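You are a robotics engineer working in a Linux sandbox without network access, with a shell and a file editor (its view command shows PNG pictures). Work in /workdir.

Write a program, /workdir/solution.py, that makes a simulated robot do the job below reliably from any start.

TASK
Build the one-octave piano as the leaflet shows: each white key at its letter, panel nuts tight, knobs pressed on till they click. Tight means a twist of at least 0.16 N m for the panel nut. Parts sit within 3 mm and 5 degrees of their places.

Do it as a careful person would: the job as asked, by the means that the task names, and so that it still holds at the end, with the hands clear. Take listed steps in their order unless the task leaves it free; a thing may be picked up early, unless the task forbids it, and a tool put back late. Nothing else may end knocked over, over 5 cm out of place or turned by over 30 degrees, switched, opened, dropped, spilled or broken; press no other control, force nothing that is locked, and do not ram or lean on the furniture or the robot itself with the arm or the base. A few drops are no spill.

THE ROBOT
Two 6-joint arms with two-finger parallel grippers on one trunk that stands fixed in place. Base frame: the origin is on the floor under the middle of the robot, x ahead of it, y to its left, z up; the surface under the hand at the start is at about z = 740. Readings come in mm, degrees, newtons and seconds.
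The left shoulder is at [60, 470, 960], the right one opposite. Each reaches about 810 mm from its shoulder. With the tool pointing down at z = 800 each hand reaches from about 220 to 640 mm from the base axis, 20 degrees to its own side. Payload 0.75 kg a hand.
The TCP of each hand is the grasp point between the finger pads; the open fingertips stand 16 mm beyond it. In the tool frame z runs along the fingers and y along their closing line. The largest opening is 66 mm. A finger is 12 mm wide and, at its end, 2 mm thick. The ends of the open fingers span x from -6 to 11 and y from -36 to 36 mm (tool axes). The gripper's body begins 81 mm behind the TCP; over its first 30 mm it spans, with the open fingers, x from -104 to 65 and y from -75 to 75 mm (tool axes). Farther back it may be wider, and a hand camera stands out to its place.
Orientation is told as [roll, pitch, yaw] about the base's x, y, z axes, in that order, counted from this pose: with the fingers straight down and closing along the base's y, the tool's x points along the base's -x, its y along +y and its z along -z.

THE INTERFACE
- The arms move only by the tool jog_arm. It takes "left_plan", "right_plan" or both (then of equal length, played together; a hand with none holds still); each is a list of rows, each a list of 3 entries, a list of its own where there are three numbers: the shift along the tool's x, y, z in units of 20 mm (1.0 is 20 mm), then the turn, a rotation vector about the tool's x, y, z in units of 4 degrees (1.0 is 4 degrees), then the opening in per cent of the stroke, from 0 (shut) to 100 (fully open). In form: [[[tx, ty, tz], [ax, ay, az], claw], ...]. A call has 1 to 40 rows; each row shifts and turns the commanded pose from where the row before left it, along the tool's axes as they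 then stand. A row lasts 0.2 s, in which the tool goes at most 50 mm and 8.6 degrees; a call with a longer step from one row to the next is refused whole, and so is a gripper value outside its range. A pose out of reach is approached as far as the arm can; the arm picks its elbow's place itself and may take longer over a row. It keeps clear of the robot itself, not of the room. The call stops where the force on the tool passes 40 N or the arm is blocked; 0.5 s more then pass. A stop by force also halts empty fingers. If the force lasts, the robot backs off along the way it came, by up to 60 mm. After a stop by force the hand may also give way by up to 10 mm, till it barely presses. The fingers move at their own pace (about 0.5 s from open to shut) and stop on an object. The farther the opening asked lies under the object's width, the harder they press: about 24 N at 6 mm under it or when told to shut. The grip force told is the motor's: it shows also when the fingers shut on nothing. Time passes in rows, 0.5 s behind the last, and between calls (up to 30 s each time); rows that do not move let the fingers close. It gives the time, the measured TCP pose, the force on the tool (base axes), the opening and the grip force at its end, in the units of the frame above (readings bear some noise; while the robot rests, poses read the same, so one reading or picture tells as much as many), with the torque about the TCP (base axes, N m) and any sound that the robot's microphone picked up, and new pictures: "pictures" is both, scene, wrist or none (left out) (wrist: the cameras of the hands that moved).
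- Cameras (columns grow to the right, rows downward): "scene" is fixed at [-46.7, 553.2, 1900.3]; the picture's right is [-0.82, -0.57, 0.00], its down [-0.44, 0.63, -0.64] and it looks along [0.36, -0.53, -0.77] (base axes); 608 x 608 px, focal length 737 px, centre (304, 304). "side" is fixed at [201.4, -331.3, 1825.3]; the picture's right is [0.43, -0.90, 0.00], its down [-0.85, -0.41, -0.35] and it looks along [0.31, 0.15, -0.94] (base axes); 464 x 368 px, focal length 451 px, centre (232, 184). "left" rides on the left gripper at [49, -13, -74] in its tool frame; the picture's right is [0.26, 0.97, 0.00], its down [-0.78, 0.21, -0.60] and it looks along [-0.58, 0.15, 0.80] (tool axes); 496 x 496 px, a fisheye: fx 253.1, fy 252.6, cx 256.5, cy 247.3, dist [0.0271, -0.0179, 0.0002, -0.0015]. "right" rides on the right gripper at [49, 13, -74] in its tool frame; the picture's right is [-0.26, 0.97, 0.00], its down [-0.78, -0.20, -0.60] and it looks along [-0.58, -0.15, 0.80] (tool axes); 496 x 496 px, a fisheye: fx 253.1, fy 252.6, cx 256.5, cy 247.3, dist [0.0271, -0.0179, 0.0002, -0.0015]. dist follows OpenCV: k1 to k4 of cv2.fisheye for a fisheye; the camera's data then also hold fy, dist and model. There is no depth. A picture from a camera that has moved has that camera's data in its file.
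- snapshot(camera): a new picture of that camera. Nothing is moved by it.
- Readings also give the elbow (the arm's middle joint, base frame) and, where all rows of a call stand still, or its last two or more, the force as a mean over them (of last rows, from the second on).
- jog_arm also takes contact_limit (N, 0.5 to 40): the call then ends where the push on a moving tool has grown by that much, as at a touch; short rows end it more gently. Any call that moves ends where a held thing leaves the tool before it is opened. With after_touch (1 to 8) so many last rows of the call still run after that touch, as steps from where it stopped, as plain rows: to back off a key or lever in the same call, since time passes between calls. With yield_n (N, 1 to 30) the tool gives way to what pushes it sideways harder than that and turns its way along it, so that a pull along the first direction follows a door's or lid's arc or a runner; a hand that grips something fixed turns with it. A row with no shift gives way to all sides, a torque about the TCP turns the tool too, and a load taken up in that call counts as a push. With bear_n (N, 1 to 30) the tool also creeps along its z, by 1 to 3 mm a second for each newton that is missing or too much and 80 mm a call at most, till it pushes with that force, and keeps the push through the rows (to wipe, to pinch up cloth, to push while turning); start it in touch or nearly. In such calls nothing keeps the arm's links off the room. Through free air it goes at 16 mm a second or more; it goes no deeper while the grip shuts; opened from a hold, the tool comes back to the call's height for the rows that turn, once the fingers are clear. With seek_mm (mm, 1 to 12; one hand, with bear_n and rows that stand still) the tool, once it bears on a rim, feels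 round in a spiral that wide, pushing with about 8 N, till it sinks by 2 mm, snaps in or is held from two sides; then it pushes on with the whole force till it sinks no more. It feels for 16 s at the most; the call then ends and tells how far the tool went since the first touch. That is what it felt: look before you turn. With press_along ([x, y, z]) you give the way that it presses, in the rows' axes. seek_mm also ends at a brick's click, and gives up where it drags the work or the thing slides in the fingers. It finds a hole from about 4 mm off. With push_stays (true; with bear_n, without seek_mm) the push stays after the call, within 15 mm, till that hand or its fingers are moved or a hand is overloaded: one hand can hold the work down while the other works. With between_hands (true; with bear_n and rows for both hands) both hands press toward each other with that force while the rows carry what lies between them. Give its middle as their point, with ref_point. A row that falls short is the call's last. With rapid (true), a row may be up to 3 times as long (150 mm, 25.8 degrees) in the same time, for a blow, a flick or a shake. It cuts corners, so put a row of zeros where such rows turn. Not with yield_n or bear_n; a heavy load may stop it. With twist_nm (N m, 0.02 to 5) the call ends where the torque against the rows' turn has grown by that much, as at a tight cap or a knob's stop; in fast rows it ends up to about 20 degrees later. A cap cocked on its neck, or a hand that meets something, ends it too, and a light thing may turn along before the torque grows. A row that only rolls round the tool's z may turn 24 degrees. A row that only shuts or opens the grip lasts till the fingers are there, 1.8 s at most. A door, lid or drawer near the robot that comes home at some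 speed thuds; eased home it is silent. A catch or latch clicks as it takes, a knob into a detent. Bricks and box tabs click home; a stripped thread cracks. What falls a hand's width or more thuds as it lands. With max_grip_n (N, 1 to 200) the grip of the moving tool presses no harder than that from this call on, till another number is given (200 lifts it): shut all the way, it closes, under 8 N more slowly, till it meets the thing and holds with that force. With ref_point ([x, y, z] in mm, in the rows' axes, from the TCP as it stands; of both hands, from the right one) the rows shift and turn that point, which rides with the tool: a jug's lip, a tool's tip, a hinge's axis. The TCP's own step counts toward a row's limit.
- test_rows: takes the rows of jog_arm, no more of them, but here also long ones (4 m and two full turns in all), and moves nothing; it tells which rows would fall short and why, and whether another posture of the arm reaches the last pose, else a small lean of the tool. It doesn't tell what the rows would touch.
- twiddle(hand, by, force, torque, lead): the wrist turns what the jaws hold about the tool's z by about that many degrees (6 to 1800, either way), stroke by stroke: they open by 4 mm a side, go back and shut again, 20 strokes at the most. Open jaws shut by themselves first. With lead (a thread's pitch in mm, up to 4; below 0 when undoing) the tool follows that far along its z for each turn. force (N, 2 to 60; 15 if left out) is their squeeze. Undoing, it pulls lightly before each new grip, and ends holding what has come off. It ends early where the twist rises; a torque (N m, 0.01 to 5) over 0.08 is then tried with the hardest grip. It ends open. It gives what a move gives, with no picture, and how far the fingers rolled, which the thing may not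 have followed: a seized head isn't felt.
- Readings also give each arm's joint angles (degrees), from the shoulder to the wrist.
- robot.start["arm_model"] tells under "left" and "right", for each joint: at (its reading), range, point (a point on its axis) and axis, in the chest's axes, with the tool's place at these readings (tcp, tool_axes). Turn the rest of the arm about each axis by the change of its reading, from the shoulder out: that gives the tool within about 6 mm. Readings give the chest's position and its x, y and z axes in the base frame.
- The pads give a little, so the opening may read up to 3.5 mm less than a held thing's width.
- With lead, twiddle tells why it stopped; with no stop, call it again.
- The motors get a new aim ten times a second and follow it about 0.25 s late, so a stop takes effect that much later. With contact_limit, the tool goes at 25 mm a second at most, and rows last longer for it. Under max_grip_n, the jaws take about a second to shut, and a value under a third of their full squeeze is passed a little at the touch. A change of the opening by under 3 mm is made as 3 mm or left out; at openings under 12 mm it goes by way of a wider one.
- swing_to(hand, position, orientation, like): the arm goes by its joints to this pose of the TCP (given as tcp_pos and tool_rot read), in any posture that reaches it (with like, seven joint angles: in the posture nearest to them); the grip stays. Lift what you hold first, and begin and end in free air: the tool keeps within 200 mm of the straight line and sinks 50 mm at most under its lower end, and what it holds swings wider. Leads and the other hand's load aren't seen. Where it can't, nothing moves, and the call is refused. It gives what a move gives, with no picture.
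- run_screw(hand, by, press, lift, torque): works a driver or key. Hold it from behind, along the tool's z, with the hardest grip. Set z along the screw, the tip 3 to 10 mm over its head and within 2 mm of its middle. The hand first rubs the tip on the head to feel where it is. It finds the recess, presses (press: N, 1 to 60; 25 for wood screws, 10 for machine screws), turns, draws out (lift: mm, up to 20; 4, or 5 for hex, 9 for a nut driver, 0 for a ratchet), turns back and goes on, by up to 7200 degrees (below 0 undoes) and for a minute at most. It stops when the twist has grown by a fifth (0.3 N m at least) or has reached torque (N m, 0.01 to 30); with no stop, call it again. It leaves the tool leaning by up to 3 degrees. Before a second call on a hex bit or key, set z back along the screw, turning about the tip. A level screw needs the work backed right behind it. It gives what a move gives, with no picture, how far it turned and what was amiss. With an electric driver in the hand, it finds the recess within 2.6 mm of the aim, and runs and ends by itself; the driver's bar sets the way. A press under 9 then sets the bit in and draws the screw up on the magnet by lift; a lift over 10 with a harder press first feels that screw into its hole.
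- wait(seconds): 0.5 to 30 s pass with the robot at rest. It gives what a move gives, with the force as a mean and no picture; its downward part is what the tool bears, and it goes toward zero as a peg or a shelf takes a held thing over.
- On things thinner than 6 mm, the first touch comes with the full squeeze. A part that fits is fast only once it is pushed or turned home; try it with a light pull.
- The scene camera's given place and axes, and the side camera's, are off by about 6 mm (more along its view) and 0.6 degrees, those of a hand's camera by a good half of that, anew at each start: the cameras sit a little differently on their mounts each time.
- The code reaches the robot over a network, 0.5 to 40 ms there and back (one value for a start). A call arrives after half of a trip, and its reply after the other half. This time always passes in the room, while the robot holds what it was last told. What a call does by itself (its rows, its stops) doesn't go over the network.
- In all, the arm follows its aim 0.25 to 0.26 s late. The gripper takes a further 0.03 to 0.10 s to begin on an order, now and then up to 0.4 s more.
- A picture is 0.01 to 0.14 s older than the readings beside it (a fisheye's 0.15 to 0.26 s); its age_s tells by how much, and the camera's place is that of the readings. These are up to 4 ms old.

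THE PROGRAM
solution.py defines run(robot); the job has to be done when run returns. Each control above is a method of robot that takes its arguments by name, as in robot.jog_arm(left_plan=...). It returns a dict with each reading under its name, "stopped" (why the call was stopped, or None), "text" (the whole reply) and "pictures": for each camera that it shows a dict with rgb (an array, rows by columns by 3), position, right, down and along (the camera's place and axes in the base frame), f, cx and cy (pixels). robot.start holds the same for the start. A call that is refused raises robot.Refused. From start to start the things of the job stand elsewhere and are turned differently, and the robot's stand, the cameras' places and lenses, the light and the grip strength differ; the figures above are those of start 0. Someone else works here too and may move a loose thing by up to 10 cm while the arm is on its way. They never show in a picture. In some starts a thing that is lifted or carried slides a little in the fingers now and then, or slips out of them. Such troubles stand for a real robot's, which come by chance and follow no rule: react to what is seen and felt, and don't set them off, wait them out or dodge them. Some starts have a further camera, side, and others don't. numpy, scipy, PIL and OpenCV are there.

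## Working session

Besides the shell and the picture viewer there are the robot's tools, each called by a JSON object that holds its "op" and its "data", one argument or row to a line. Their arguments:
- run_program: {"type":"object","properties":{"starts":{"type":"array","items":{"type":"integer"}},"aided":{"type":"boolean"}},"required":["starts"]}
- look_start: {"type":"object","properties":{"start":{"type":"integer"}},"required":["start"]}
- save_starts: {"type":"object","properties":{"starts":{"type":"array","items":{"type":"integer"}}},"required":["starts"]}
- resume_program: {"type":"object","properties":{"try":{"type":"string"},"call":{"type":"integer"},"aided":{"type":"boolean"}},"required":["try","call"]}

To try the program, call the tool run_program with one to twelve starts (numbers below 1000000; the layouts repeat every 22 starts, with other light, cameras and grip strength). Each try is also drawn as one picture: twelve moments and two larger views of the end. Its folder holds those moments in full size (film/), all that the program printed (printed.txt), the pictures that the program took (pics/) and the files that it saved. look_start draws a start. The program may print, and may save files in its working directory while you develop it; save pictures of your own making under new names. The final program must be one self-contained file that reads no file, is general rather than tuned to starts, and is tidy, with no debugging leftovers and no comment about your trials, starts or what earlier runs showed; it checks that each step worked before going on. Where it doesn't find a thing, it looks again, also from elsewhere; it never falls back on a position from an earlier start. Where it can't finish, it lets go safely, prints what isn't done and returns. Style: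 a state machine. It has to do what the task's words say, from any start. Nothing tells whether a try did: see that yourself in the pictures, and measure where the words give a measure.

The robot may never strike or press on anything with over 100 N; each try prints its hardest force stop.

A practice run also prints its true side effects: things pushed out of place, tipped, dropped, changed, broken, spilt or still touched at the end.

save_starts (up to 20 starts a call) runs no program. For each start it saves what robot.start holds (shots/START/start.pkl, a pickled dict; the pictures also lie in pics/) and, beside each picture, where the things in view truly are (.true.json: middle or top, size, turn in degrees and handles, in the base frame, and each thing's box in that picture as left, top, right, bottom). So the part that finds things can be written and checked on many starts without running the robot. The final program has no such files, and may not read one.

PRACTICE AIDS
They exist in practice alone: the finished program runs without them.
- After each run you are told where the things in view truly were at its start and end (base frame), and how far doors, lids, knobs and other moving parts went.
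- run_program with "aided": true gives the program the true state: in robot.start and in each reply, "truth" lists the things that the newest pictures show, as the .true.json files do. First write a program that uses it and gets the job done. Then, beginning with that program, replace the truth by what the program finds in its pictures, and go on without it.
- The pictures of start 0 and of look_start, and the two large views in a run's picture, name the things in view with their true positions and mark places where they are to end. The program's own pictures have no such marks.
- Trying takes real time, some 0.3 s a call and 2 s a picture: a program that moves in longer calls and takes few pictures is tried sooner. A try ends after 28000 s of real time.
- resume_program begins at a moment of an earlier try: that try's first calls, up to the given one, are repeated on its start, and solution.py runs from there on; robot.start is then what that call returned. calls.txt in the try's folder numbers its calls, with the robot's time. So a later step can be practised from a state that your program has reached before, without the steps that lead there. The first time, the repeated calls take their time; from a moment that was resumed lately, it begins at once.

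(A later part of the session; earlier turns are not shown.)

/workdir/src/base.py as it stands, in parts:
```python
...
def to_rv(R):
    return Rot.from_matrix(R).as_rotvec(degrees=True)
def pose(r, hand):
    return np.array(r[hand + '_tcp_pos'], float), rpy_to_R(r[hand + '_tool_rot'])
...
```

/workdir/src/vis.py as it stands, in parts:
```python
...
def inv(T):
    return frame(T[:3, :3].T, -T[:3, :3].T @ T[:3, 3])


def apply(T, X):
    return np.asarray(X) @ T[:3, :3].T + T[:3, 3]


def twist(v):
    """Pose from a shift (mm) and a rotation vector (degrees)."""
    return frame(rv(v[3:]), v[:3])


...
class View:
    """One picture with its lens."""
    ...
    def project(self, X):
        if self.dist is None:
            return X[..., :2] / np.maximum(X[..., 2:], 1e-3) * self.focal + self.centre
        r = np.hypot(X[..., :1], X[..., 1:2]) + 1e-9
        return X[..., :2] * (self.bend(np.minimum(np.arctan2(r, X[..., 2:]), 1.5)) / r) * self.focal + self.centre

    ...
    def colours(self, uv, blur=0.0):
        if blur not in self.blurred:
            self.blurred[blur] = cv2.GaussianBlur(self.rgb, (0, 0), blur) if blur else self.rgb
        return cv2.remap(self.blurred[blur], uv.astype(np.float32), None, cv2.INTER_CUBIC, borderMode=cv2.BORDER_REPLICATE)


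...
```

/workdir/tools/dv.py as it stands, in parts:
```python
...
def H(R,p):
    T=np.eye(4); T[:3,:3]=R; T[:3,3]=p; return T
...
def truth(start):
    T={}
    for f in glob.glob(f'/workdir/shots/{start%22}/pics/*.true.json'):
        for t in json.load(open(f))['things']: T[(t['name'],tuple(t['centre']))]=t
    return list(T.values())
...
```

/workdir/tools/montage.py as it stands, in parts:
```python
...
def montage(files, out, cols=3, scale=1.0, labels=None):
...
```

View /workdir/start0/pics/000_scene.png

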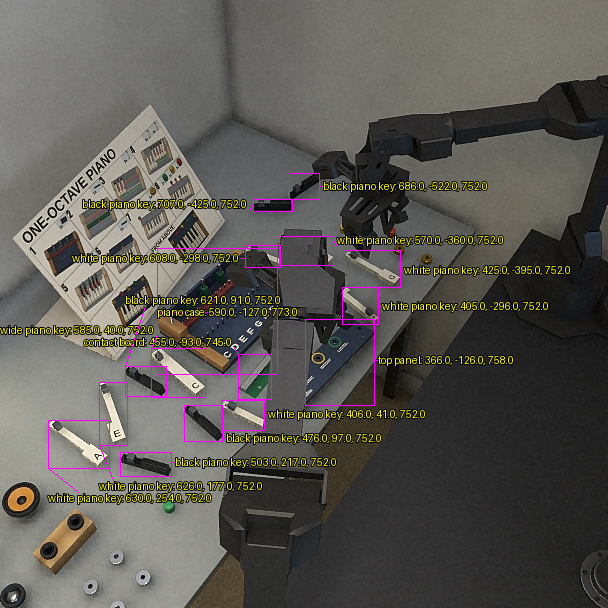

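```bash
cd /workdir; ls runs/003_start0/pics | grep png | tr '\n' ' '; cat tools/montage.py tools/crop.py; cat src/e3.py; python -c "
import json;d=json.load(open('shots/0/pics/000_scene.true.json'))
for t in d['things']: print({k:v for k,v in t.items() if k not in ('box',)})"
```

```text
000_left.png 000_right.png 000_scene.png 000_side.png 004_scene.png 005_side.png 007_right.png 009_right.png 011_right.png 014_right.png 016_right.png 018_right.png 020_right.png 023_right.png 025_right.png 027_right.png 030_right.png 033_right.png 036_right.png 038_right.png 040_right.png import sys, cv2, numpy as np
def montage(files, out, cols=3, scale=1.0, labels=None):
    ims=[cv2.imread(f) if isinstance(f,str) else f for f in files]
    ims=[cv2.resize(i,None,fx=scale,fy=scale,interpolation=cv2.INTER_CUBIC if scale>1 else cv2.INTER_AREA) for i in ims]
    h=max(i.shape[0] for i in ims); w=max(i.shape[1] for i in ims)
    rows=(len(ims)+cols-1)//cols
    M=np.zeros((rows*h,cols*w,3),np.uint8)
    for k,i in enumerate(ims):
        r,c=divmod(k,cols); M[r*h:r*h+i.shape[0],c*w:c*w+i.shape[1]]=i
        lab=labels[k] if labels else (files[k][-28:] if isinstance(files[k],str) else str(k))
        cv2.putText(M,str(lab),(c*w+3,r*h+14),cv2.FONT_HERSHEY_SIMPLEX,0.45,(0,255,255),1)
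    cv2.imwrite(out,M)
if __name__=='__main__':
    montage(sys.argv[4:],sys.argv[1],int(sys.argv[2]),float(sys.argv[3]))
import sys,cv2,numpy as np
f=sys.argv[1]; x0,y0,x1,y1=map(int,sys.argv[2:6]); s=float(sys.argv[6]); out=sys.argv[7]
g=float(sys.argv[8]) if len(sys.argv)>8 else 1
i=cv2.imread(f)[y0:y1,x0:x1]
i=cv2.resize(i,None,fx=s,fy=s,interpolation=cv2.INTER_CUBIC)
i=((i/255.)**g*255).astype(np.uint8)
cv2.imwrite(out,i)
def lean(hand, p, ang, yaw=0.0):
    sh = SHOULDER[hand][:2]
    d = np.array(p[:2]) - sh; d = d / np.linalg.norm(d)
    return rv(np.array([d[1], -d[0], 0]) * ang) @ rv([0, 0, yaw]) @ R0
def reach(hand, p, yaw, lo=0):
    for a in range(lo, 50, 2):
        R = lean(hand, p, a, yaw); q = ik(hand, p, R)
        if q is not None and q[2] > 38: return R
def run(robot):
    D = Dev(robot)
    T = robot.start['truth']
    get = lambda n: [t for t in T if t['name'] == n]
    c = get('piano case')[0]; cx, cy, _ = c['centre']
    try:
        D.go('left', [300, 350, 1000], R0, tag='park')
        def look(p, yaw, lo=0, claw=None, hand='right'):
            p = np.array(p, float); R = reach(hand, p, yaw, lo)
            if R is None: return
            q0 = ik(hand, *D.cmd[hand]); q1 = ik(hand, p, R)
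            if abs(q0[5] - q1[5]) > 150:
                D.go(hand, D.cmd[hand][0], reach(hand, D.cmd[hand][0], 20))
            D.go(hand, p, R, claw, tag='look'); D.snap(hand)
        for p, yaw, lo in [([cx - 30, cy, 900], 0, 0), ([cx + 20, cy - 40, 860], 0, 0), ([cx + 50, cy - 80, 845], 0, 0), ([cx + 40, cy + 30, 850], 0, 0),
                           ([cx - 60, cy - 50, 815], 0, 0), ([cx - 50, cy + 40, 820], 0, 0), ([cx - 110, cy, 800], 0, 15),
                           ([cx - 40, cy - 90, 830], 45, 0), ([cx, cy - 60, 850], 90, 0), ([cx + 30, cy - 140, 820], 90, 0), ([cx - 30, cy - 170, 800], 90, 20),
                           ([cx - 40, cy - 40, 850], 140, 0), ([cx - 20, cy - 40, 850], 175, 0), ([cx - 90, cy - 40, 820], 175, 0), ([cx - 60, cy, 850], 90, 0), ([cx - 60, cy, 850], 0, 0), ([cx - 60, cy + 30, 850], -45, 0), ([cx - 60, cy, 830], -90, 0)]:
            look(p, yaw, lo)
        b = get('contact board')[0]['centre']; pn = get('top panel')[0]['centre']
        for p, yaw, lo in [([b[0], b[1], 820], -90, 0), ([b[0] + 20, b[1], 800], 0, 0), ([b[0], b[1] - 70, 795], 90, 0), ([b[0] - 30, b[1], 810], 170, 0),
                           ([pn[0], pn[1], 850], 170, 0), ([pn[0] + 80, pn[1], 815], 170, -20), ([pn[0], pn[1] - 100, 810], 90, 0), ([pn[0], pn[1] - 160, 805], 90, 25), ([pn[0] + 20, pn[1], 850], 0, 0), ([pn[0] + 20, pn[1] - 60, 810], 0, 0), ([pn[0] - 20, pn[1], 810], 0, 25)]:
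            look(p, yaw, lo)
        for t in get('white piano key') + get('black piano key'):
            x, y, _ = t['centre']
            if y > -200 or x > 640: continue
            for yaw in (0, 80):
                look([x, y - 10, 810], yaw)
        look([330, -500, 800], 0); look([420, -520, 800], 0); look([420, -520, 800], 60)
        for claw in (100, 75, 50, 30, 18, 0):
            look([330, -500, 900], 0, claw=claw)
        a = math.radians(c['yaw']); ex = np.array([math.cos(a), math.sin(a), 0]); ey = np.array([-math.sin(a), math.cos(a), 0])
        g = np.array([cx, cy, 0]) + ex * 108 - ey * 35
        R = rz(c['yaw'] + 90) @ R0
        D.go('right', g + [0, 0, 860], R, 70); D.go('right', g + [0, 0, 810], R, 70); D.snap('right')
        D.go('right', g + [0, 0, 775], R, 70, step=10); D.snap('right')
        D.go('right', g + [0, 0, 775], R, 0); D.go('right', g + [0, 0, 775], R, 0); D.snap('right')
        for k in range(1, 7):
            r = D.go('right', g + [-10.5 * k, 0, 775], R, 0, step=4, tag='pull'); print([t for t in r['truth'] if t['name'] == 'piano case'])
        D.snap('right')
        for k in range(1, 4):
            r = D.go('right', g + [-63, 0, 775 + 12 * k], R, 0, step=4, tag='lift'); D.snap('scene'); print([t for t in D.r['truth'] if t['name'] == 'piano case'])
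        D.go('right', g + [-63, 0, 775], R, 0, step=4)
        D.go('right', g + [-63, 0, 775], R, 70); D.go('right', g + [-63, 0, 900], R, 70)
    finally:
        D.save()
{'name': 'piano case', 'centre': [590.0, -127.0, 773.0], 'size': [236.0, 164.0, 66.0], 'yaw': -92.0, 'tilt': 0, 'foot_top_z': [740.0, 806.0]}
{'name': 'contact board', 'centre': [455.0, -93.0, 745.0], 'size': [188.0, 39.0, 10.0], 'yaw': -88.0, 'tilt': 0, 'foot_top_z': [740.0, 750.0]}
{'name': 'white piano key', 'centre': [570.0, -360.0, 752.0], 'size': [23.0, 128.0, 25.0], 'yaw': -91.0, 'tilt': 0, 'foot_top_z': [740.0, 765.0]}
{'name': 'white piano key', 'centre': [406.0, 41.0, 752.0], 'size': [23.0, 128.0, 25.0], 'yaw': -84.0, 'tilt': 0, 'foot_top_z': [740.0, 765.0]}
{'name': 'white piano key', 'centre': [626.0, 177.0, 752.0], 'size': [23.0, 128.0, 25.0], 'yaw': -120.0, 'tilt': 0, 'foot_top_z': [740.0, 765.0]}
{'name': 'white piano key', 'centre': [608.0, -298.0, 752.0], 'size': [23.0, 128.0, 25.0], 'yaw': -82.0, 'tilt': 0, 'foot_top_z': [740.0, 765.0]}
{'name': 'white piano key', 'centre': [425.0, -395.0, 752.0], 'size': [23.0, 128.0, 25.0], 'yaw': -93.0, 'tilt': 0, 'foot_top_z': [740.0, 765.0]}
{'name': 'white piano key', 'centre': [630.0, 254.0, 752.0], 'size': [23.0, 128.0, 25.0], 'yaw': -90.0, 'tilt': 0, 'foot_top_z': [740.0, 765.0]}
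{'name': 'white piano key', 'centre': [405.0, -296.0, 752.0], 'size': [23.0, 128.0, 25.0], 'yaw': 77.0, 'tilt': 0, 'foot_top_z': [740.0, 765.0]}
{'name': 'wide piano key', 'centre': [585.0, 40.0, 752.0], 'size': [23.0, 128.0, 25.0], 'yaw': -98.0, 'tilt': 0, 'foot_top_z': [740.0, 765.0]}
{'name': 'black piano key', 'centre': [621.0, 91.0, 752.0], 'size': [12.0, 88.0, 25.0], 'yaw': -88.0, 'tilt': 0, 'foot_top_z': [740.0, 765.0]}
{'name': 'black piano key', 'centre': [476.0, 97.0, 752.0], 'size': [12.0, 88.0, 25.0], 'yaw': -98.0, 'tilt': 0, 'foot_top_z': [740.0, 765.0]}
{'name': 'black piano key', 'centre': [707.0, -425.0, 752.0], 'size': [12.0, 88.0, 25.0], 'yaw': -55.0, 'tilt': 0, 'foot_top_z': [740.0, 765.0]}
{'name': 'black piano key', 'centre': [503.0, 217.0, 752.0], 'size': [12.0, 88.0, 25.0], 'yaw': -72.0, 'tilt': 0, 'foot_top_z': [740.0, 765.0]}
{'name': 'black piano key', 'centre': [686.0, -522.0, 752.0], 'size': [12.0, 88.0, 25.0], 'yaw': -10.0, 'tilt': 0, 'foot_top_z': [740.0, 765.0]}
{'name': 'top panel', 'centre': [366.0, -126.0, 758.0], 'size': [236.0, 58.0, 8.0], 'yaw': -95.0, 'tilt': 0, 'foot_top_z': [754.0, 762.0]}
```

```bash
cd /workdir; P=runs/003_start0/pics; python tools/montage.py tmp/m.png 3 1.0 $P/007_right.png $P/009_right.png $P/011_right.png $P/014_right.png $P/016_right.png $P/018_right.png $P/020_right.png $P/023_right.png $P/025_right.png
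```

```text
(no output)
```

View /workdir/tmp/m.png

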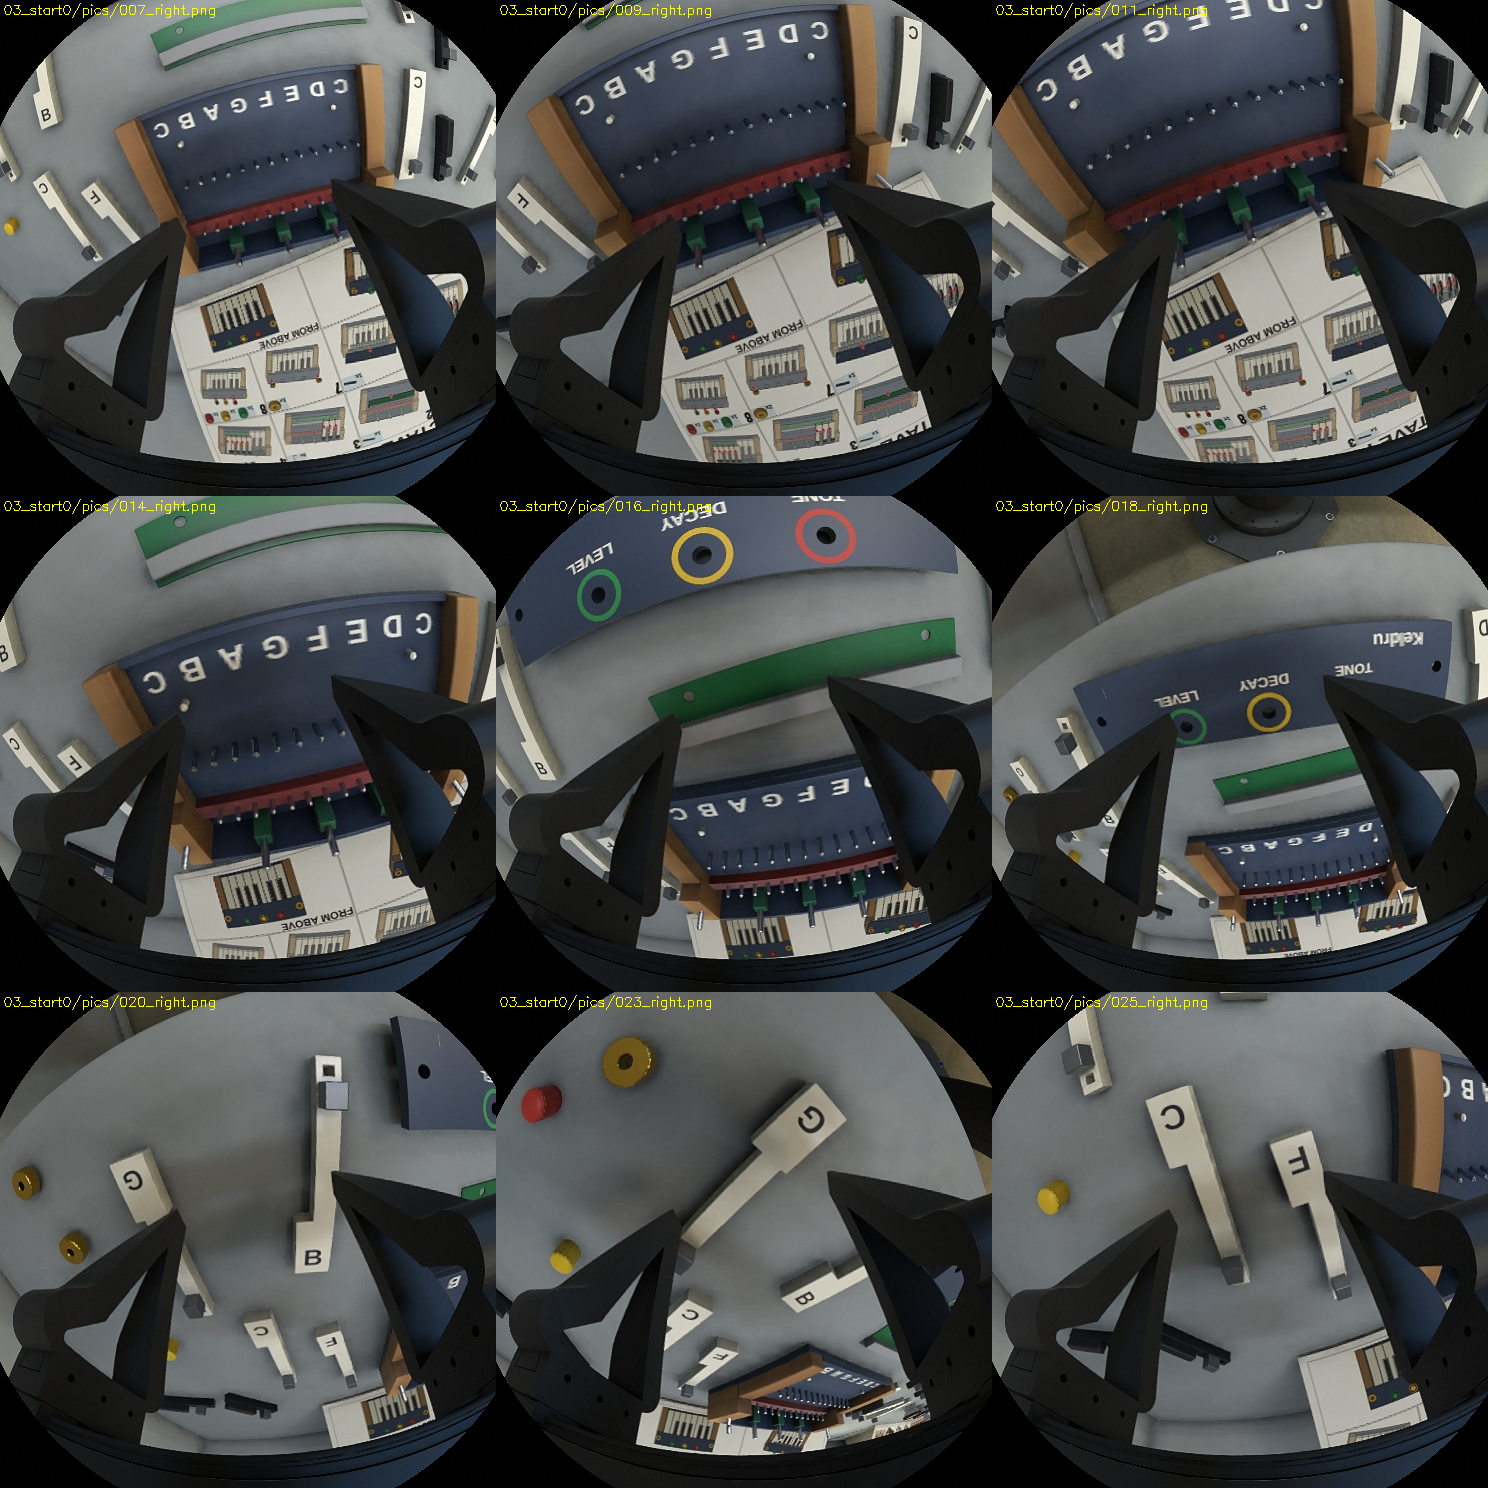

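```bash
cd /workdir; P=runs/005_start9/pics; ls $P | grep png | tr '\n' ' '; python - <<'E'
import sys; sys.path.insert(0,'tools')
from montage import montage
import cv2,glob,numpy as np
fs=sorted(glob.glob('runs/005_start9/pics/0[4-7]*_right.png'))
fs=[f for f in fs if 52<=int(f.split('/')[-1][:3])<=74][:9]
ims=[(255*(cv2.imread(f)/255.)**0.6).astype(np.uint8) for f in fs]
montage(ims,'tmp/m.png',3,1.0,[f[-14:] for f in fs])
E
```

```text
000_left.png 000_right.png 000_scene.png 000_side.png 004_right.png 006_right.png 008_right.png 010_right.png 013_right.png 015_right.png 017_right.png 019_right.png 022_right.png 024_right.png 026_right.png 029_right.png 031_right.png 033_right.png 036_right.png 038_right.png 041_right.png 043_right.png 045_right.png 048_right.png 050_right.png 053_right.png 055_right.png 057_right.png 060_right.png 062_right.png 065_right.png 067_right.png 069_right.png 072_right.png 074_right.png 077_right.png 079_right.png 082_right.png 084_right.png 087_right.png 089_right.png 092_right.png 094_right.png 096_right.png 099_right.png 101_right.png 103_right.png 105_right.png 107_right.png 109_right.png 113_right.png 115_right.png 118_right.png 126_right.png 129_scene.png 131_scene.png 133_scene.png 
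```

View /workdir/tmp/m.png

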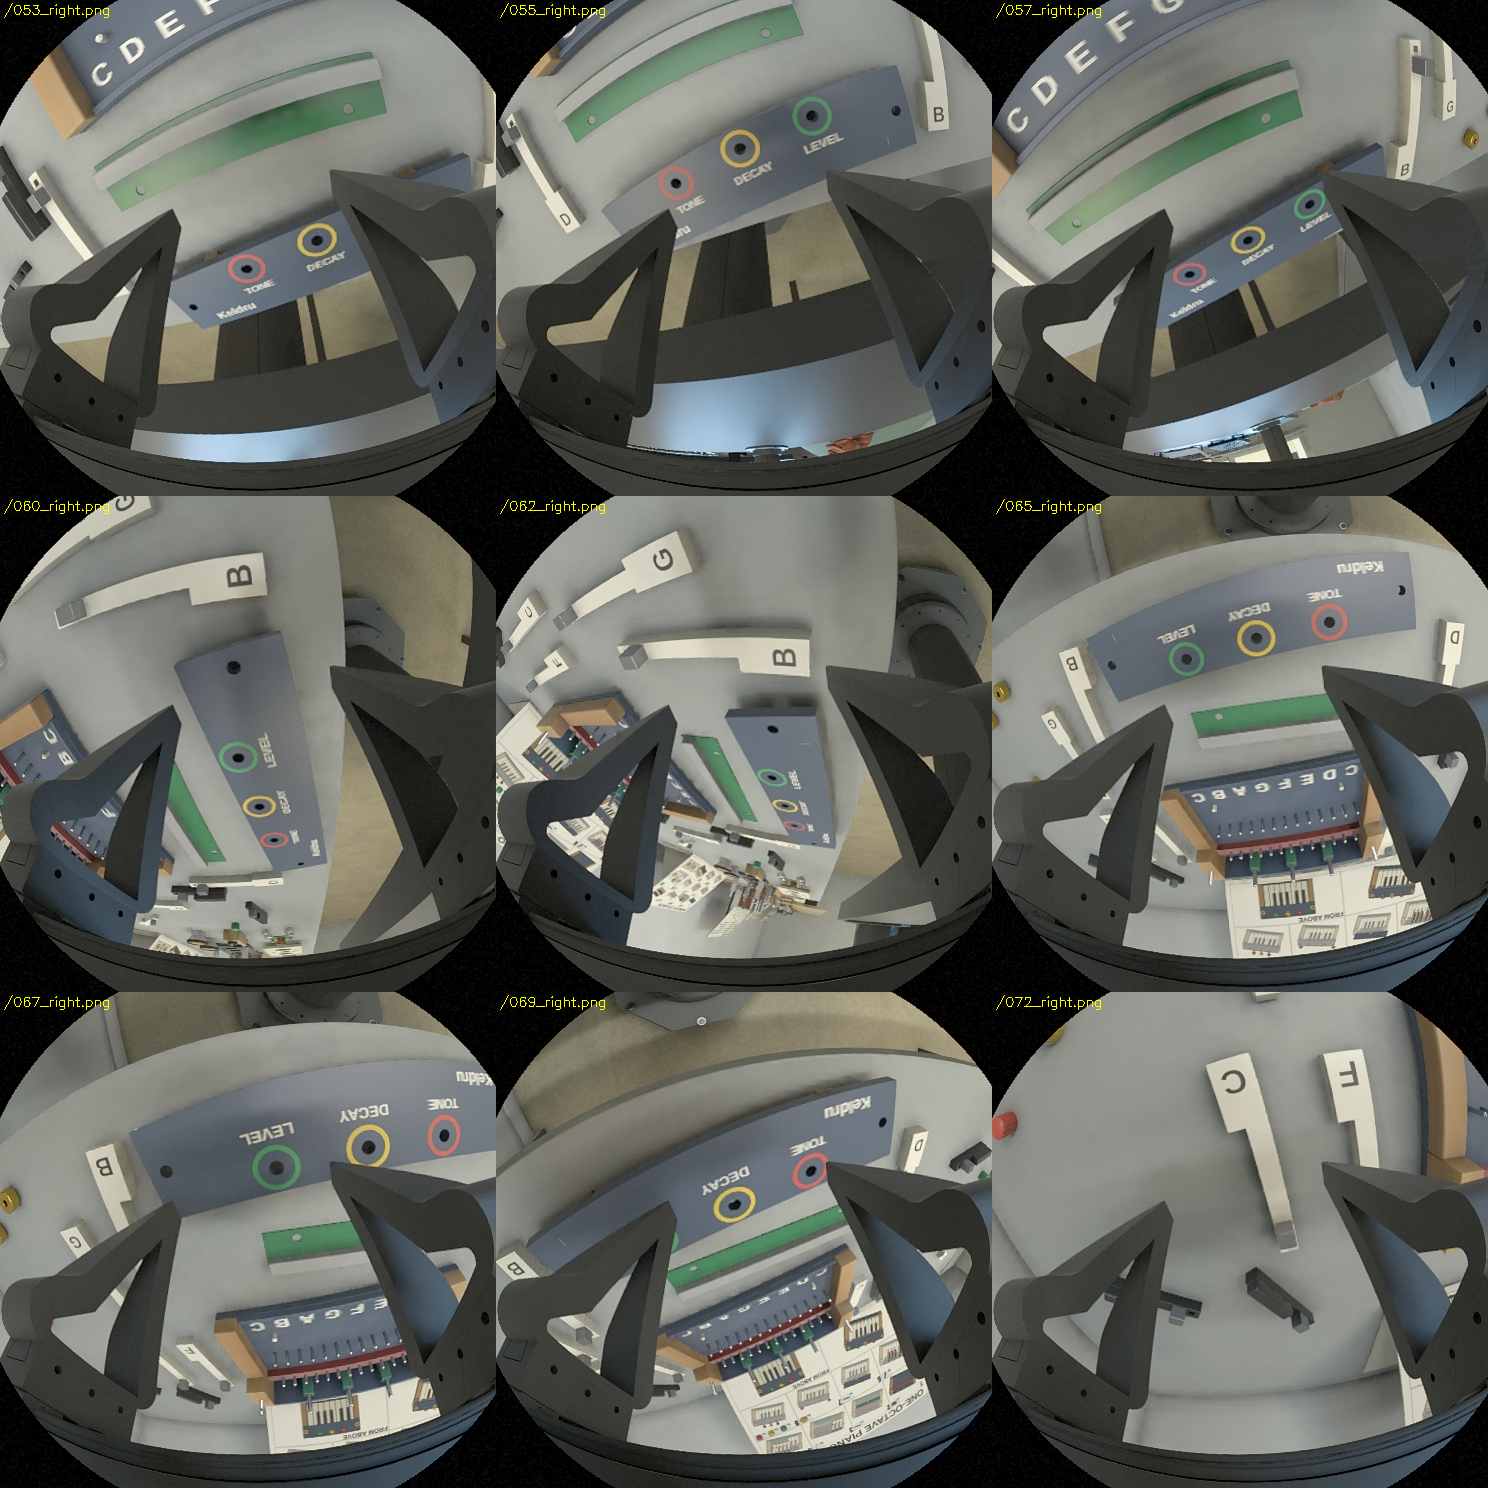

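```bash
cd /workdir; python - <<'E'
import sys; sys.path.insert(0,'tools')
from montage import montage
import cv2,glob,numpy as np
def c(f,x0,y0,x1,y1): 
    i=cv2.imread(f)[y0:y1,x0:x1]; return cv2.resize((255*(i/255.)**0.5).astype(np.uint8),None,fx=3,fy=3,interpolation=cv2.INTER_CUBIC)
P='runs/005_start9/pics/'
ims=[c(P+'057_right.png',120,130,400,300),c(P+'069_right.png',20,70,300,240),c(P+'050_right.png',216,100,496,270),c(P+'048_right.png',0,100,280,270)]
montage(ims,'tmp/m.png',2,1.0)
for s in range(22):
    exec(open('tools/dv.py').read()) if s==0 else None
    T=truth(s); g=lambda n:[t for t in T if t['name']==n]
    f=lambda t:'%d,%d/%d'%(t['centre'][0],t['centre'][1],t['yaw'])
    near=[t for t in T if 'key' in t['name'] and -340<t['centre'][1]<130 and t['centre'][0]<520]
    print(s,'case',*map(f,g('piano case')),'brd',*map(f,g('contact board')),'pan',*map(f,g('top panel')),'|',*[t['name'][0:2]+f(t) for t in near])
E
```

```text
0 case 590,-127/-92 brd 455,-93/-88 pan 366,-126/-95 | wh406,41/-84 wh405,-296/77 bl476,97/-98
1 case 523,-177/-94 brd 383,-210/-90 pan 298,-206/-86 | wh380,1/-91 wh508,126/155 bl343,-62/-93 bl384,85/-68
2 case 572,-159/-87 brd 395,-126/-93 pan 303,-132/-92 | wh369,26/-95 wh351,-293/-102 wi514,16/-115 bl381,73/-84
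3 case 636,-152/-93 brd 482,-124/-96 pan 359,-169/-94 | wh400,27/-109 wh418,-321/-87 bl480,109/-90
4 case 574,-155/-95 brd 422,-157/-93 pan 316,-128/-94 | wh391,23/-95 wh352,-290/-93 bl365,86/84
5 case 618,-128/-96 brd 460,-186/-87 pan 367,-164/-99 | wh389,35/-100 wh414,-319/-93
6 case 628,-118/-91 brd 498,-181/-94 pan 364,-117/-81 | wh413,36/-89 wh420,-323/-93 bl429,77/-84
7 case 591,-201/-90 brd 401,-196/-84 pan 322,-174/-90 | wh404,-12/-92 wh496,108/-100 bl352,44/-105
8 case 539,-140/-90 brd 399,-130/-84 pan 315,-158/-94 | wh394,38/-81 wh375,-320/-84 bl359,103/-89
9 case 530,-150/-85 brd 395,-124/-90 pan 302,-153/-83 | wh375,19/-90 wh353,-308/-93 bl440,54/-88
10 case 620,-125/-89 brd 467,-131/-84 pan 367,-137/-94 | wh443,38/-77 wh455,-298/-97 bl482,104/-68
11 case 612,-119/-84 brd 449,-130/-99 pan 350,-169/-87 | wh413,-5/-92 wh423,-315/-90 bl395,75/62
12 case 615,-140/89 brd 463,-135/-83 pan 356,-166/-78 | wh399,53/-91 wh435,-316/-89
13 case 557,-152/-85 brd 398,-171/-91 pan 312,-123/-82 | wh344,35/-81 wh358,-316/-83 bl518,116/-93
14 case 565,-138/-83 brd 412,-101/-97 pan 307,-134/-78 | wh386,28/-89 wh518,-298/-84 wh372,-290/-94 bl489,102/-74
15 case 609,-145/-98 brd 460,-193/-95 pan 365,-159/-87 | wh435,32/90 wh423,-315/-90 bl434,85/-103
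16 case 557,-187/-102 brd 390,-192/85 pan 315,-196/-90 | wh351,-21/-83 bl370,39/-104 bl345,101/-67
17 case 610,-117/86 brd 455,-136/99 pan 349,-130/-90 | wh429,43/-90 wh415,-304/-99 bl438,94/-93
18 case 593,-129/82 brd 456,-150/-91 pan 371,-151/-98 | wh431,52/-88 wh408,-311/-92 bl405,97/-90
19 case 600,-135/-96 brd 461,-180/-87 pan 349,-158/-94 | wh381,9/-99 wh379,-308/-87 bl443,64/-76
20 case 552,-115/-88 brd 402,-91/-88 pan 308,-115/-92 | wh337,44/-89 wh445,-312/-99 wi519,45/-89 bl498,110/-76 bl355,101/-98
21 case 558,-128/-82 brd 402,-105/-89 pan 316,-124/-93 | wh365,34/-92 wh390,-301/92 bl316,73/-90
```

View /workdir/tmp/m.png

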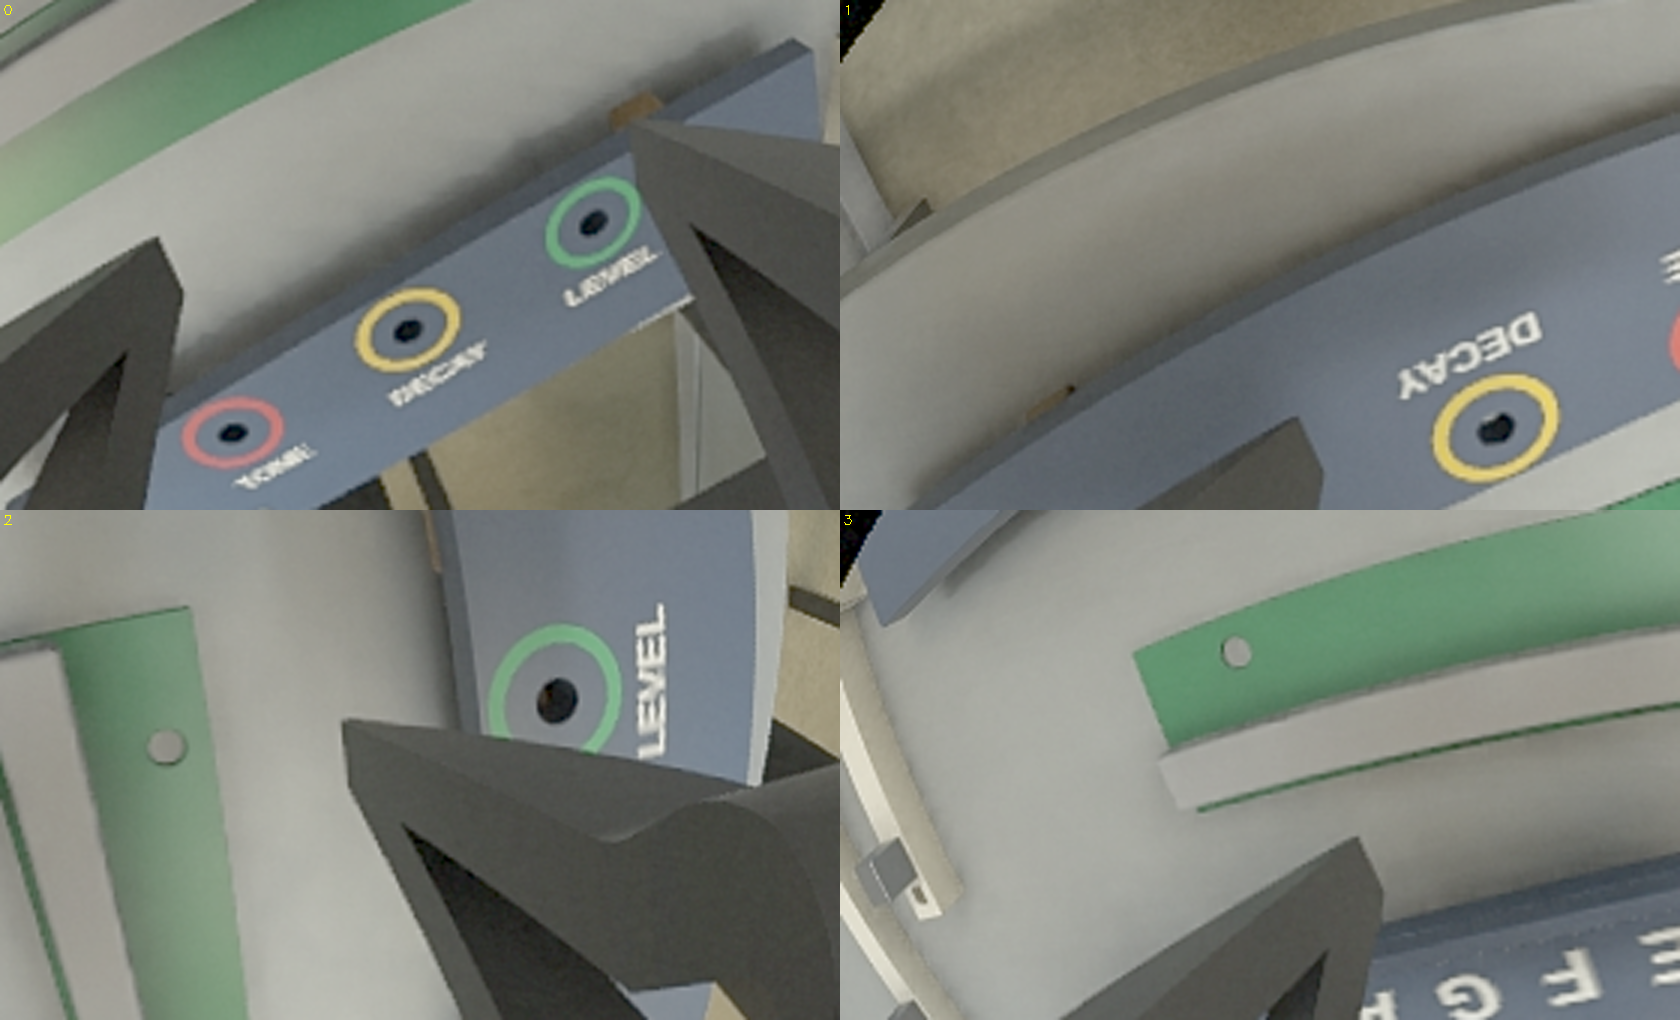

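```bash
cd /workdir; cat tools/ba1.py | head -20; python - <<'E'
import sys; sys.path.insert(0,'tools')
from montage import montage
import cv2,glob,numpy as np
P='runs/005_start9/pics/'
g=lambda i:(255*(i/255.)**0.55).astype(np.uint8)
fs=[f for f in sorted(glob.glob(P+'*_right.png')) if int(f.split('/')[-1][:3])<100]
M=np.percentile(np.array([cv2.imread(f) for f in fs]),80,axis=0)
ims=[g(M)]+[g(cv2.imread(P+'%03d_right.png'%k)) for k in (101,103,105,107,109)]
montage(ims,'tmp/m.png',3,1.0)
E
```

```text
exec(open('/workdir/tools/dv.py').read())
from scipy.optimize import least_squares
O={66:((0,0),dict(A=((347,138),(660,60)),B=((363,177),(665,103)),C=((326,213),(699,128)),D=((275,527),(849,463)),E=((191,358),None),F=((115,475),(969,371)),G=((183,521),(920,443)),H=((241,555),(881,491)),I=((290,553),(846,492)),J=((311,533),(832,482)),M=((262,617),(884,572)))),
33:((992,0),dict(A=((1408,118),(1569,76)),B=((1424,157),(1578,120)),C=((1396,194),(1599,147)),D=((1358,535),(1719,497)),E=((1279,348),(1694,279)),F=((1202,490),(1783,439)),G=((1273,537),(1758,497)),H=((1329,568),(1740,534)),Ko=((1065,418),None),Ki=((1160,422),(1785,348)),I=((1372,560),(1723,527)),J=((1390,540),(1713,517)),N=((1028,503),None),Ni=((1122,540),(1853,521)),T=((1205,263),(1712,152)),To=((1105,277),(1905,103)))),
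20:((0,712),dict(A=((446,822),(545,796)),B=((461,860),(556,840)),C=((437,897),(567,872)),D=((411,1248),(675,1215)),E=((333,1055),(636,1005)),F=((261,1207),(703,1172)),G=((331,1253),None),H=((383,1283),None),Ko=((104,1132),(948,1000)),Ki=((215,1136),(696,1083)),N=((61,1230),None),Ni=((184,1272),(746,1274)),T=((250,967),(632,883)),To=((135,982),(862,827)))),
0:((992,712),dict(A=((1490,810),None),E=((1396,1050),None),F=((1363,1211),None),G=((1421,1256),None),H=((1462,1284),None),D=((1481,1245),None),Ko=((1154,1135),(1806,1057)),Ki=((1322,1136),(1516,1114)),N=((1113,1252),(1878,1231)),Ni=((1292,1297),(1516,1305)),T=((1350,943),(1467,913)),To=((1180,967),(1720,849))))}
V=View(loadpic('runs/005_start9/pics/099_right.png'))
Rc=np.array([[-0.26,0.97,0],[-0.78,-0.20,-0.60],[-0.58,-0.15,0.80]]).T
Ms=[]
for s in range(40):
    d=pickle.load(open(f'shots/{s}/start.pkl','rb'))
    Ms.append([inv(H(*pose(d,h)[::-1]))@View(d['pictures'][h]).told for h in('left','right')])
Ms=np.array(Ms); print(np.round(Ms.mean(0),4).tolist()); print(Ms.std(0)[:,:3,3])
M0=Ms.mean(0)[1]
names=sorted({n for g in O for n in O[g][1]})
def res(x):
    M=M0@twist(x[:6]); P=dict(zip(names,x[6:].reshape(-1,3))); r=[x[:6]/[4,4,4,.3,.3,.3]*.5,(P['A']+P['B'])[[0,2]]*3-[0,32*3],[P['A'][1]*3,P['B'][1]*3]]
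    for g,(o,pts) in O.items():
        for n,lr in pts.items():
            for s,uv in zip((-1,1),lr):
```

View /workdir/tmp/m.png

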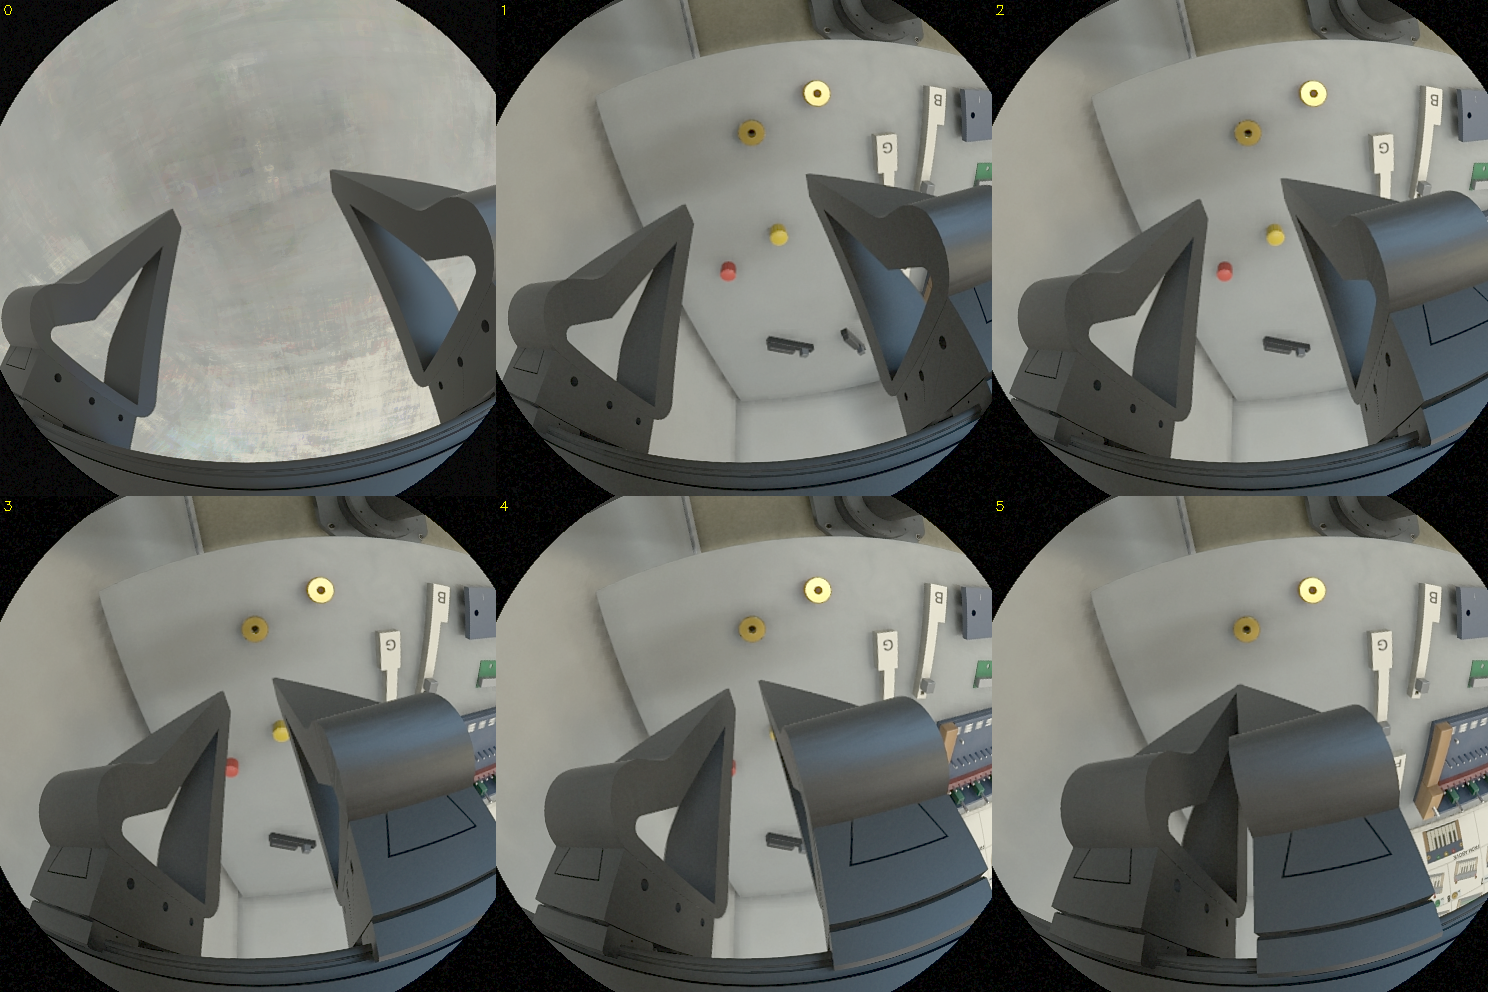

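```bash
cd /workdir; cat > tools/ba2.py <<'E'
exec(open('/workdir/tools/dv.py').read())
from scipy.optimize import least_squares
from scipy.sparse import lil_matrix
M0={}
Ms=[]
S=[pickle.load(open(f'shots/{s}/start.pkl','rb')) for s in range(40)]
for h in ('left','right'):
    A=np.array([inv(H(*pose(d,h)[::-1]))@View(d['pictures'][h]).told for d in S]); m=A.mean(0); u,_,vt=np.linalg.svd(m[:3,:3]); m[:3,:3]=u@vt; M0[h]=m
    print(h,np.round(m,4).tolist(), np.round(to_rv(m[:3,:3]),3).tolist())
obs=[]  # (mount idx, hand, view, gap)
for s,d in enumerate(S):
    for h in ('left','right'): obs.append([len(obs),h,View(d['pictures'][h]),66.0])
for s in (2,4,9):
    L=pickle.load(open(f'runs/005_start{s}/log.pkl','rb')); gap=66; vs=[]
    for tag,r,c in L:
        if 'right_finger_gap' in r: gap=r['right_finger_gap']; z=r['right_tcp_pos']
        elif 'right' in r['pictures'] and abs(z[1]+500)<10 and z[2]>870: obs.append([2*s+1,'right',View(r['pictures']['right']),gap]); print(s,gap,end='; ')
W=np.array([[13,20,-28],[4.8,1.0,16],[4.7,0,16],[-4.7,0,16],[-20,4,-30.]])
def samples(W,side,gap):
    out=[];T=[]
    for a,b,n in ((0,1,14),(2,3,5),(3,4,14)):
        u=np.linspace(.15,.85,n) if n==5 else np.linspace(.06,.94,n)
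        out.append(W[a]+u[:,None]*(W[b]-W[a])); T.append(np.tile(W[b]-W[a],(n,1)))
    return (np.vstack(out)+[0,gap/2,0])*[1,side,1], np.vstack(T)*[1,side,1]
def geo(W,m,h,v,gap):
    Ti=inv(M0[h]@twist(m)); U=[];N=[]
    for side in (-1,1):
        P,T=samples(W,side,gap); uv=v.project(apply(Ti,P)); t=v.project(apply(Ti,P+.01*T))-uv; t/=np.linalg.norm(t,axis=1)[:,None]
        U.append(uv); N.append(t[:,::-1]*[-1,1]*side)
    return np.vstack(U),np.vstack(N)
def measure(v,uv,n,R):
    o=np.arange(-R-3,R+3.1,.25); g=v.colours(uv[:,None]+o[:,None]*n[:,None],0.7).mean(2)
    return o,g,np.gradient(g,axis=1)*4
m=np.zeros((80,6))
def valid(h,gap):
    ok=np.ones((2,33),bool); near=1 if h=='right' else 0
    if gap<45: ok[near,:6]=False
    if gap<30: ok[near,14:]=False; ok[near,:9]=False
    if gap<8: ok[:,14:]=False
    return ok.ravel()
for i,h,v,gap in obs[:80]:
    best=[]
    G=np.sqrt(cv2.GaussianBlur(v.rgb.mean(2),(0,0),1.5)+1)
    for dx in np.arange(-12,12.1,1):
        for dy in np.arange(-12,12.1,1):
            uv,n=geo(W,[dx,dy,0,0,0,0],h,v,gap); f=lambda p:cv2.remap(G,p[None].astype(np.float32),None,cv2.INTER_LINEAR)[0]
            best.append((np.clip(f(uv+3*n)-f(uv-3*n),-1,2.5).sum(),dx,dy))
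    m[i,:2]=max(best)[1:]
for it,R in enumerate((10,6,3,2,2)):
    data=[]
    for i,h,v,gap in obs:
        uv,n=geo(W,m[i],h,v,gap); o,g,d=measure(v,uv,n,R); d=d*(np.abs(o)<=R); k=d.argmax(1); a=np.arange(len(k))
        w=np.clip(d[a,k]/8,0,1)*valid(h,gap)*(np.abs(o[k])<R-.2)
        data.append((uv+o[k][:,None]*n,n,w))
    def unpack(x):
        W2=W.copy(); W2[0,:2]=x[:2]; W2[1,1]=x[2]; W2[1,0]=W2[2,0]=x[3]; W2[1:4,2]=x[4]; W2[3,0]=x[5]; W2[4,:2]=x[6:8]; W2[2:4,1]=x[8]; return W2,x[9:].reshape(-1,6)
    def res(x):
        W2,mm=unpack(x); r=[]
        for (i,h,v,gap),(p,n,w) in zip(obs,data): r.append(((geo(W2,mm[i],h,v,gap)[0]-p)*n).sum(1)*w/.3)
        return np.concatenate(r+[(mm/[4,4,5,.35,.35,.35]).ravel()*.7,[x[8]*(20 if it<3 else 1)]])
    x=np.r_[W[0,:2],W[1,1],W[1,0],W[1,2],W[3,0],W[4,:2],W[2,1],m.ravel()]
    Sp=lil_matrix((len(obs)*66+481,len(x)),dtype=int); Sp[:,:9]=1
    for j,o in enumerate(obs): Sp[66*j:66*j+66,9+6*o[0]:15+6*o[0]]=1
    for j in range(480): Sp[len(obs)*66+j,9+j]=1
    sol=least_squares(res,x,jac_sparsity=Sp,loss='soft_l1',x_scale='jac',max_nfev=40); W,m=unpack(sol.x)
    rr=res(sol.x)[:len(obs)*66].reshape(len(obs),66)*.3
    print(it,W.tolist() and np.round(W,2).tolist(),'med',np.median(np.abs(rr[rr!=0])))
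print('mean',m[0::2].mean(0),m[1::2].mean(0),'std',m.std(0)); print(m[[5,9,19]])
print(np.array([np.median(rr[:80][:,k][rr[:80][:,k]!=0]) for k in range(66)]))
print('bad',[(i,int((np.abs(r)>1).sum()+(r==0).sum())) for i,r in enumerate(rr[:80]) if (np.abs(r)>1).sum()+(r==0).sum()>25])
pickle.dump((W,m,M0),open('tmp/finger.pkl','wb'))
E
time python tools/ba2.py
```

```text
left [[0.2559, -0.7757, -0.5769, 48.7063], [0.9667, 0.2052, 0.1529, -12.7946], [-0.0002, -0.5968, 0.8024, -74.1628], [0.0, 0.0, 0.0, 1.0]] [-31.171, -23.978, 72.445]
right [[-0.2562, -0.7756, -0.5769, 48.4086], [0.9666, -0.2058, -0.1527, 12.94], [-0.0003, -0.5968, 0.8024, -73.945], [0.0, 0.0, 0.0, 1.0]] [-25.697, -33.366, 100.812]
2 66.0; 2 49.9; 2 33.0; 2 20.0; 2 12.1; 2 0.0; 4 65.9; 4 50.0; 4 33.1; 4 19.9; 4 12.0; 4 0.0; 9 66.0; 9 50.1; 9 33.0; 9 20.0; 9 12.0; 9 0.0; 0 [[14.0, 19.03, -28.0], [5.11, 1.54, 14.53], [5.11, -0.02, 14.53], [-4.81, -0.02, 14.53], [-20.47, 4.2, -30.0]] med 0.2674635660343787
1 [[16.46, 20.54, -28.0], [7.11, 1.4, 17.53], [7.11, 0.0, 17.53], [-2.94, 0.0, 17.53], [-19.65, 4.54, -30.0]] med 0.24363124803832617
2 [[17.62, 20.12, -28.0], [8.42, 1.55, 16.65], [8.42, -0.03, 16.65], [-1.6, -0.03, 16.65], [-18.1, 4.5, -30.0]] med 0.22424271281591818
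3 [[17.89, 20.02, -28.0], [8.61, 1.64, 16.77], [8.61, -0.01, 16.77], [-1.38, -0.01, 16.77], [-17.85, 4.49, -30.0]] med 0.21879680696855044
4 [[17.91, 20.12, -28.0], [8.67, 1.75, 16.62], [8.67, -0.06, 16.62], [-1.26, -0.06, 16.62], [-17.83, 4.5, -30.0]] med 0.22696690192952138
mean [-1.16  0.01  0.14  0.04  0.35 -0.16] [ 0.55  0.14 -0.06 -0.06 -0.15  0.11] std [2.75 2.17 3.56 0.34 0.45 0.45]
[[-3.17 -0.07  2.38  0.24 -0.18  0.1 ]
 [-0.83 -1.97 -3.82  0.18  0.02 -0.07]
 [ 1.42  2.77 -0.27  0.04  0.05 -0.04]]
[-0.03  0.07  0.04  0.06 -0.01 -0.02 -0.07 -0.03 -0.01 -0.02  0.01 -0.04  0.02  0.04 -0.    0.12  0.04  0.03 -0.02 -0.04  0.03 -0.02 -0.05 -0.02 -0.01 -0.02  0.01 -0.01 -0.02 -0.    0.03  0.03  0.05
  0.01  0.03 -0.    0.02  0.01 -0.03 -0.01 -0.01  0.03  0.04  0.03  0.02  0.01  0.01  0.01  0.06 -0.03 -0.05  0.    0.02  0.04 -0.02 -0.   -0.    0.01 -0.01 -0.   -0.05  0.02  0.02  0.05 -0.05 -0.03]
bad []
real	1m19.808s
user	1m18.463s
sys	0m1.116s
```

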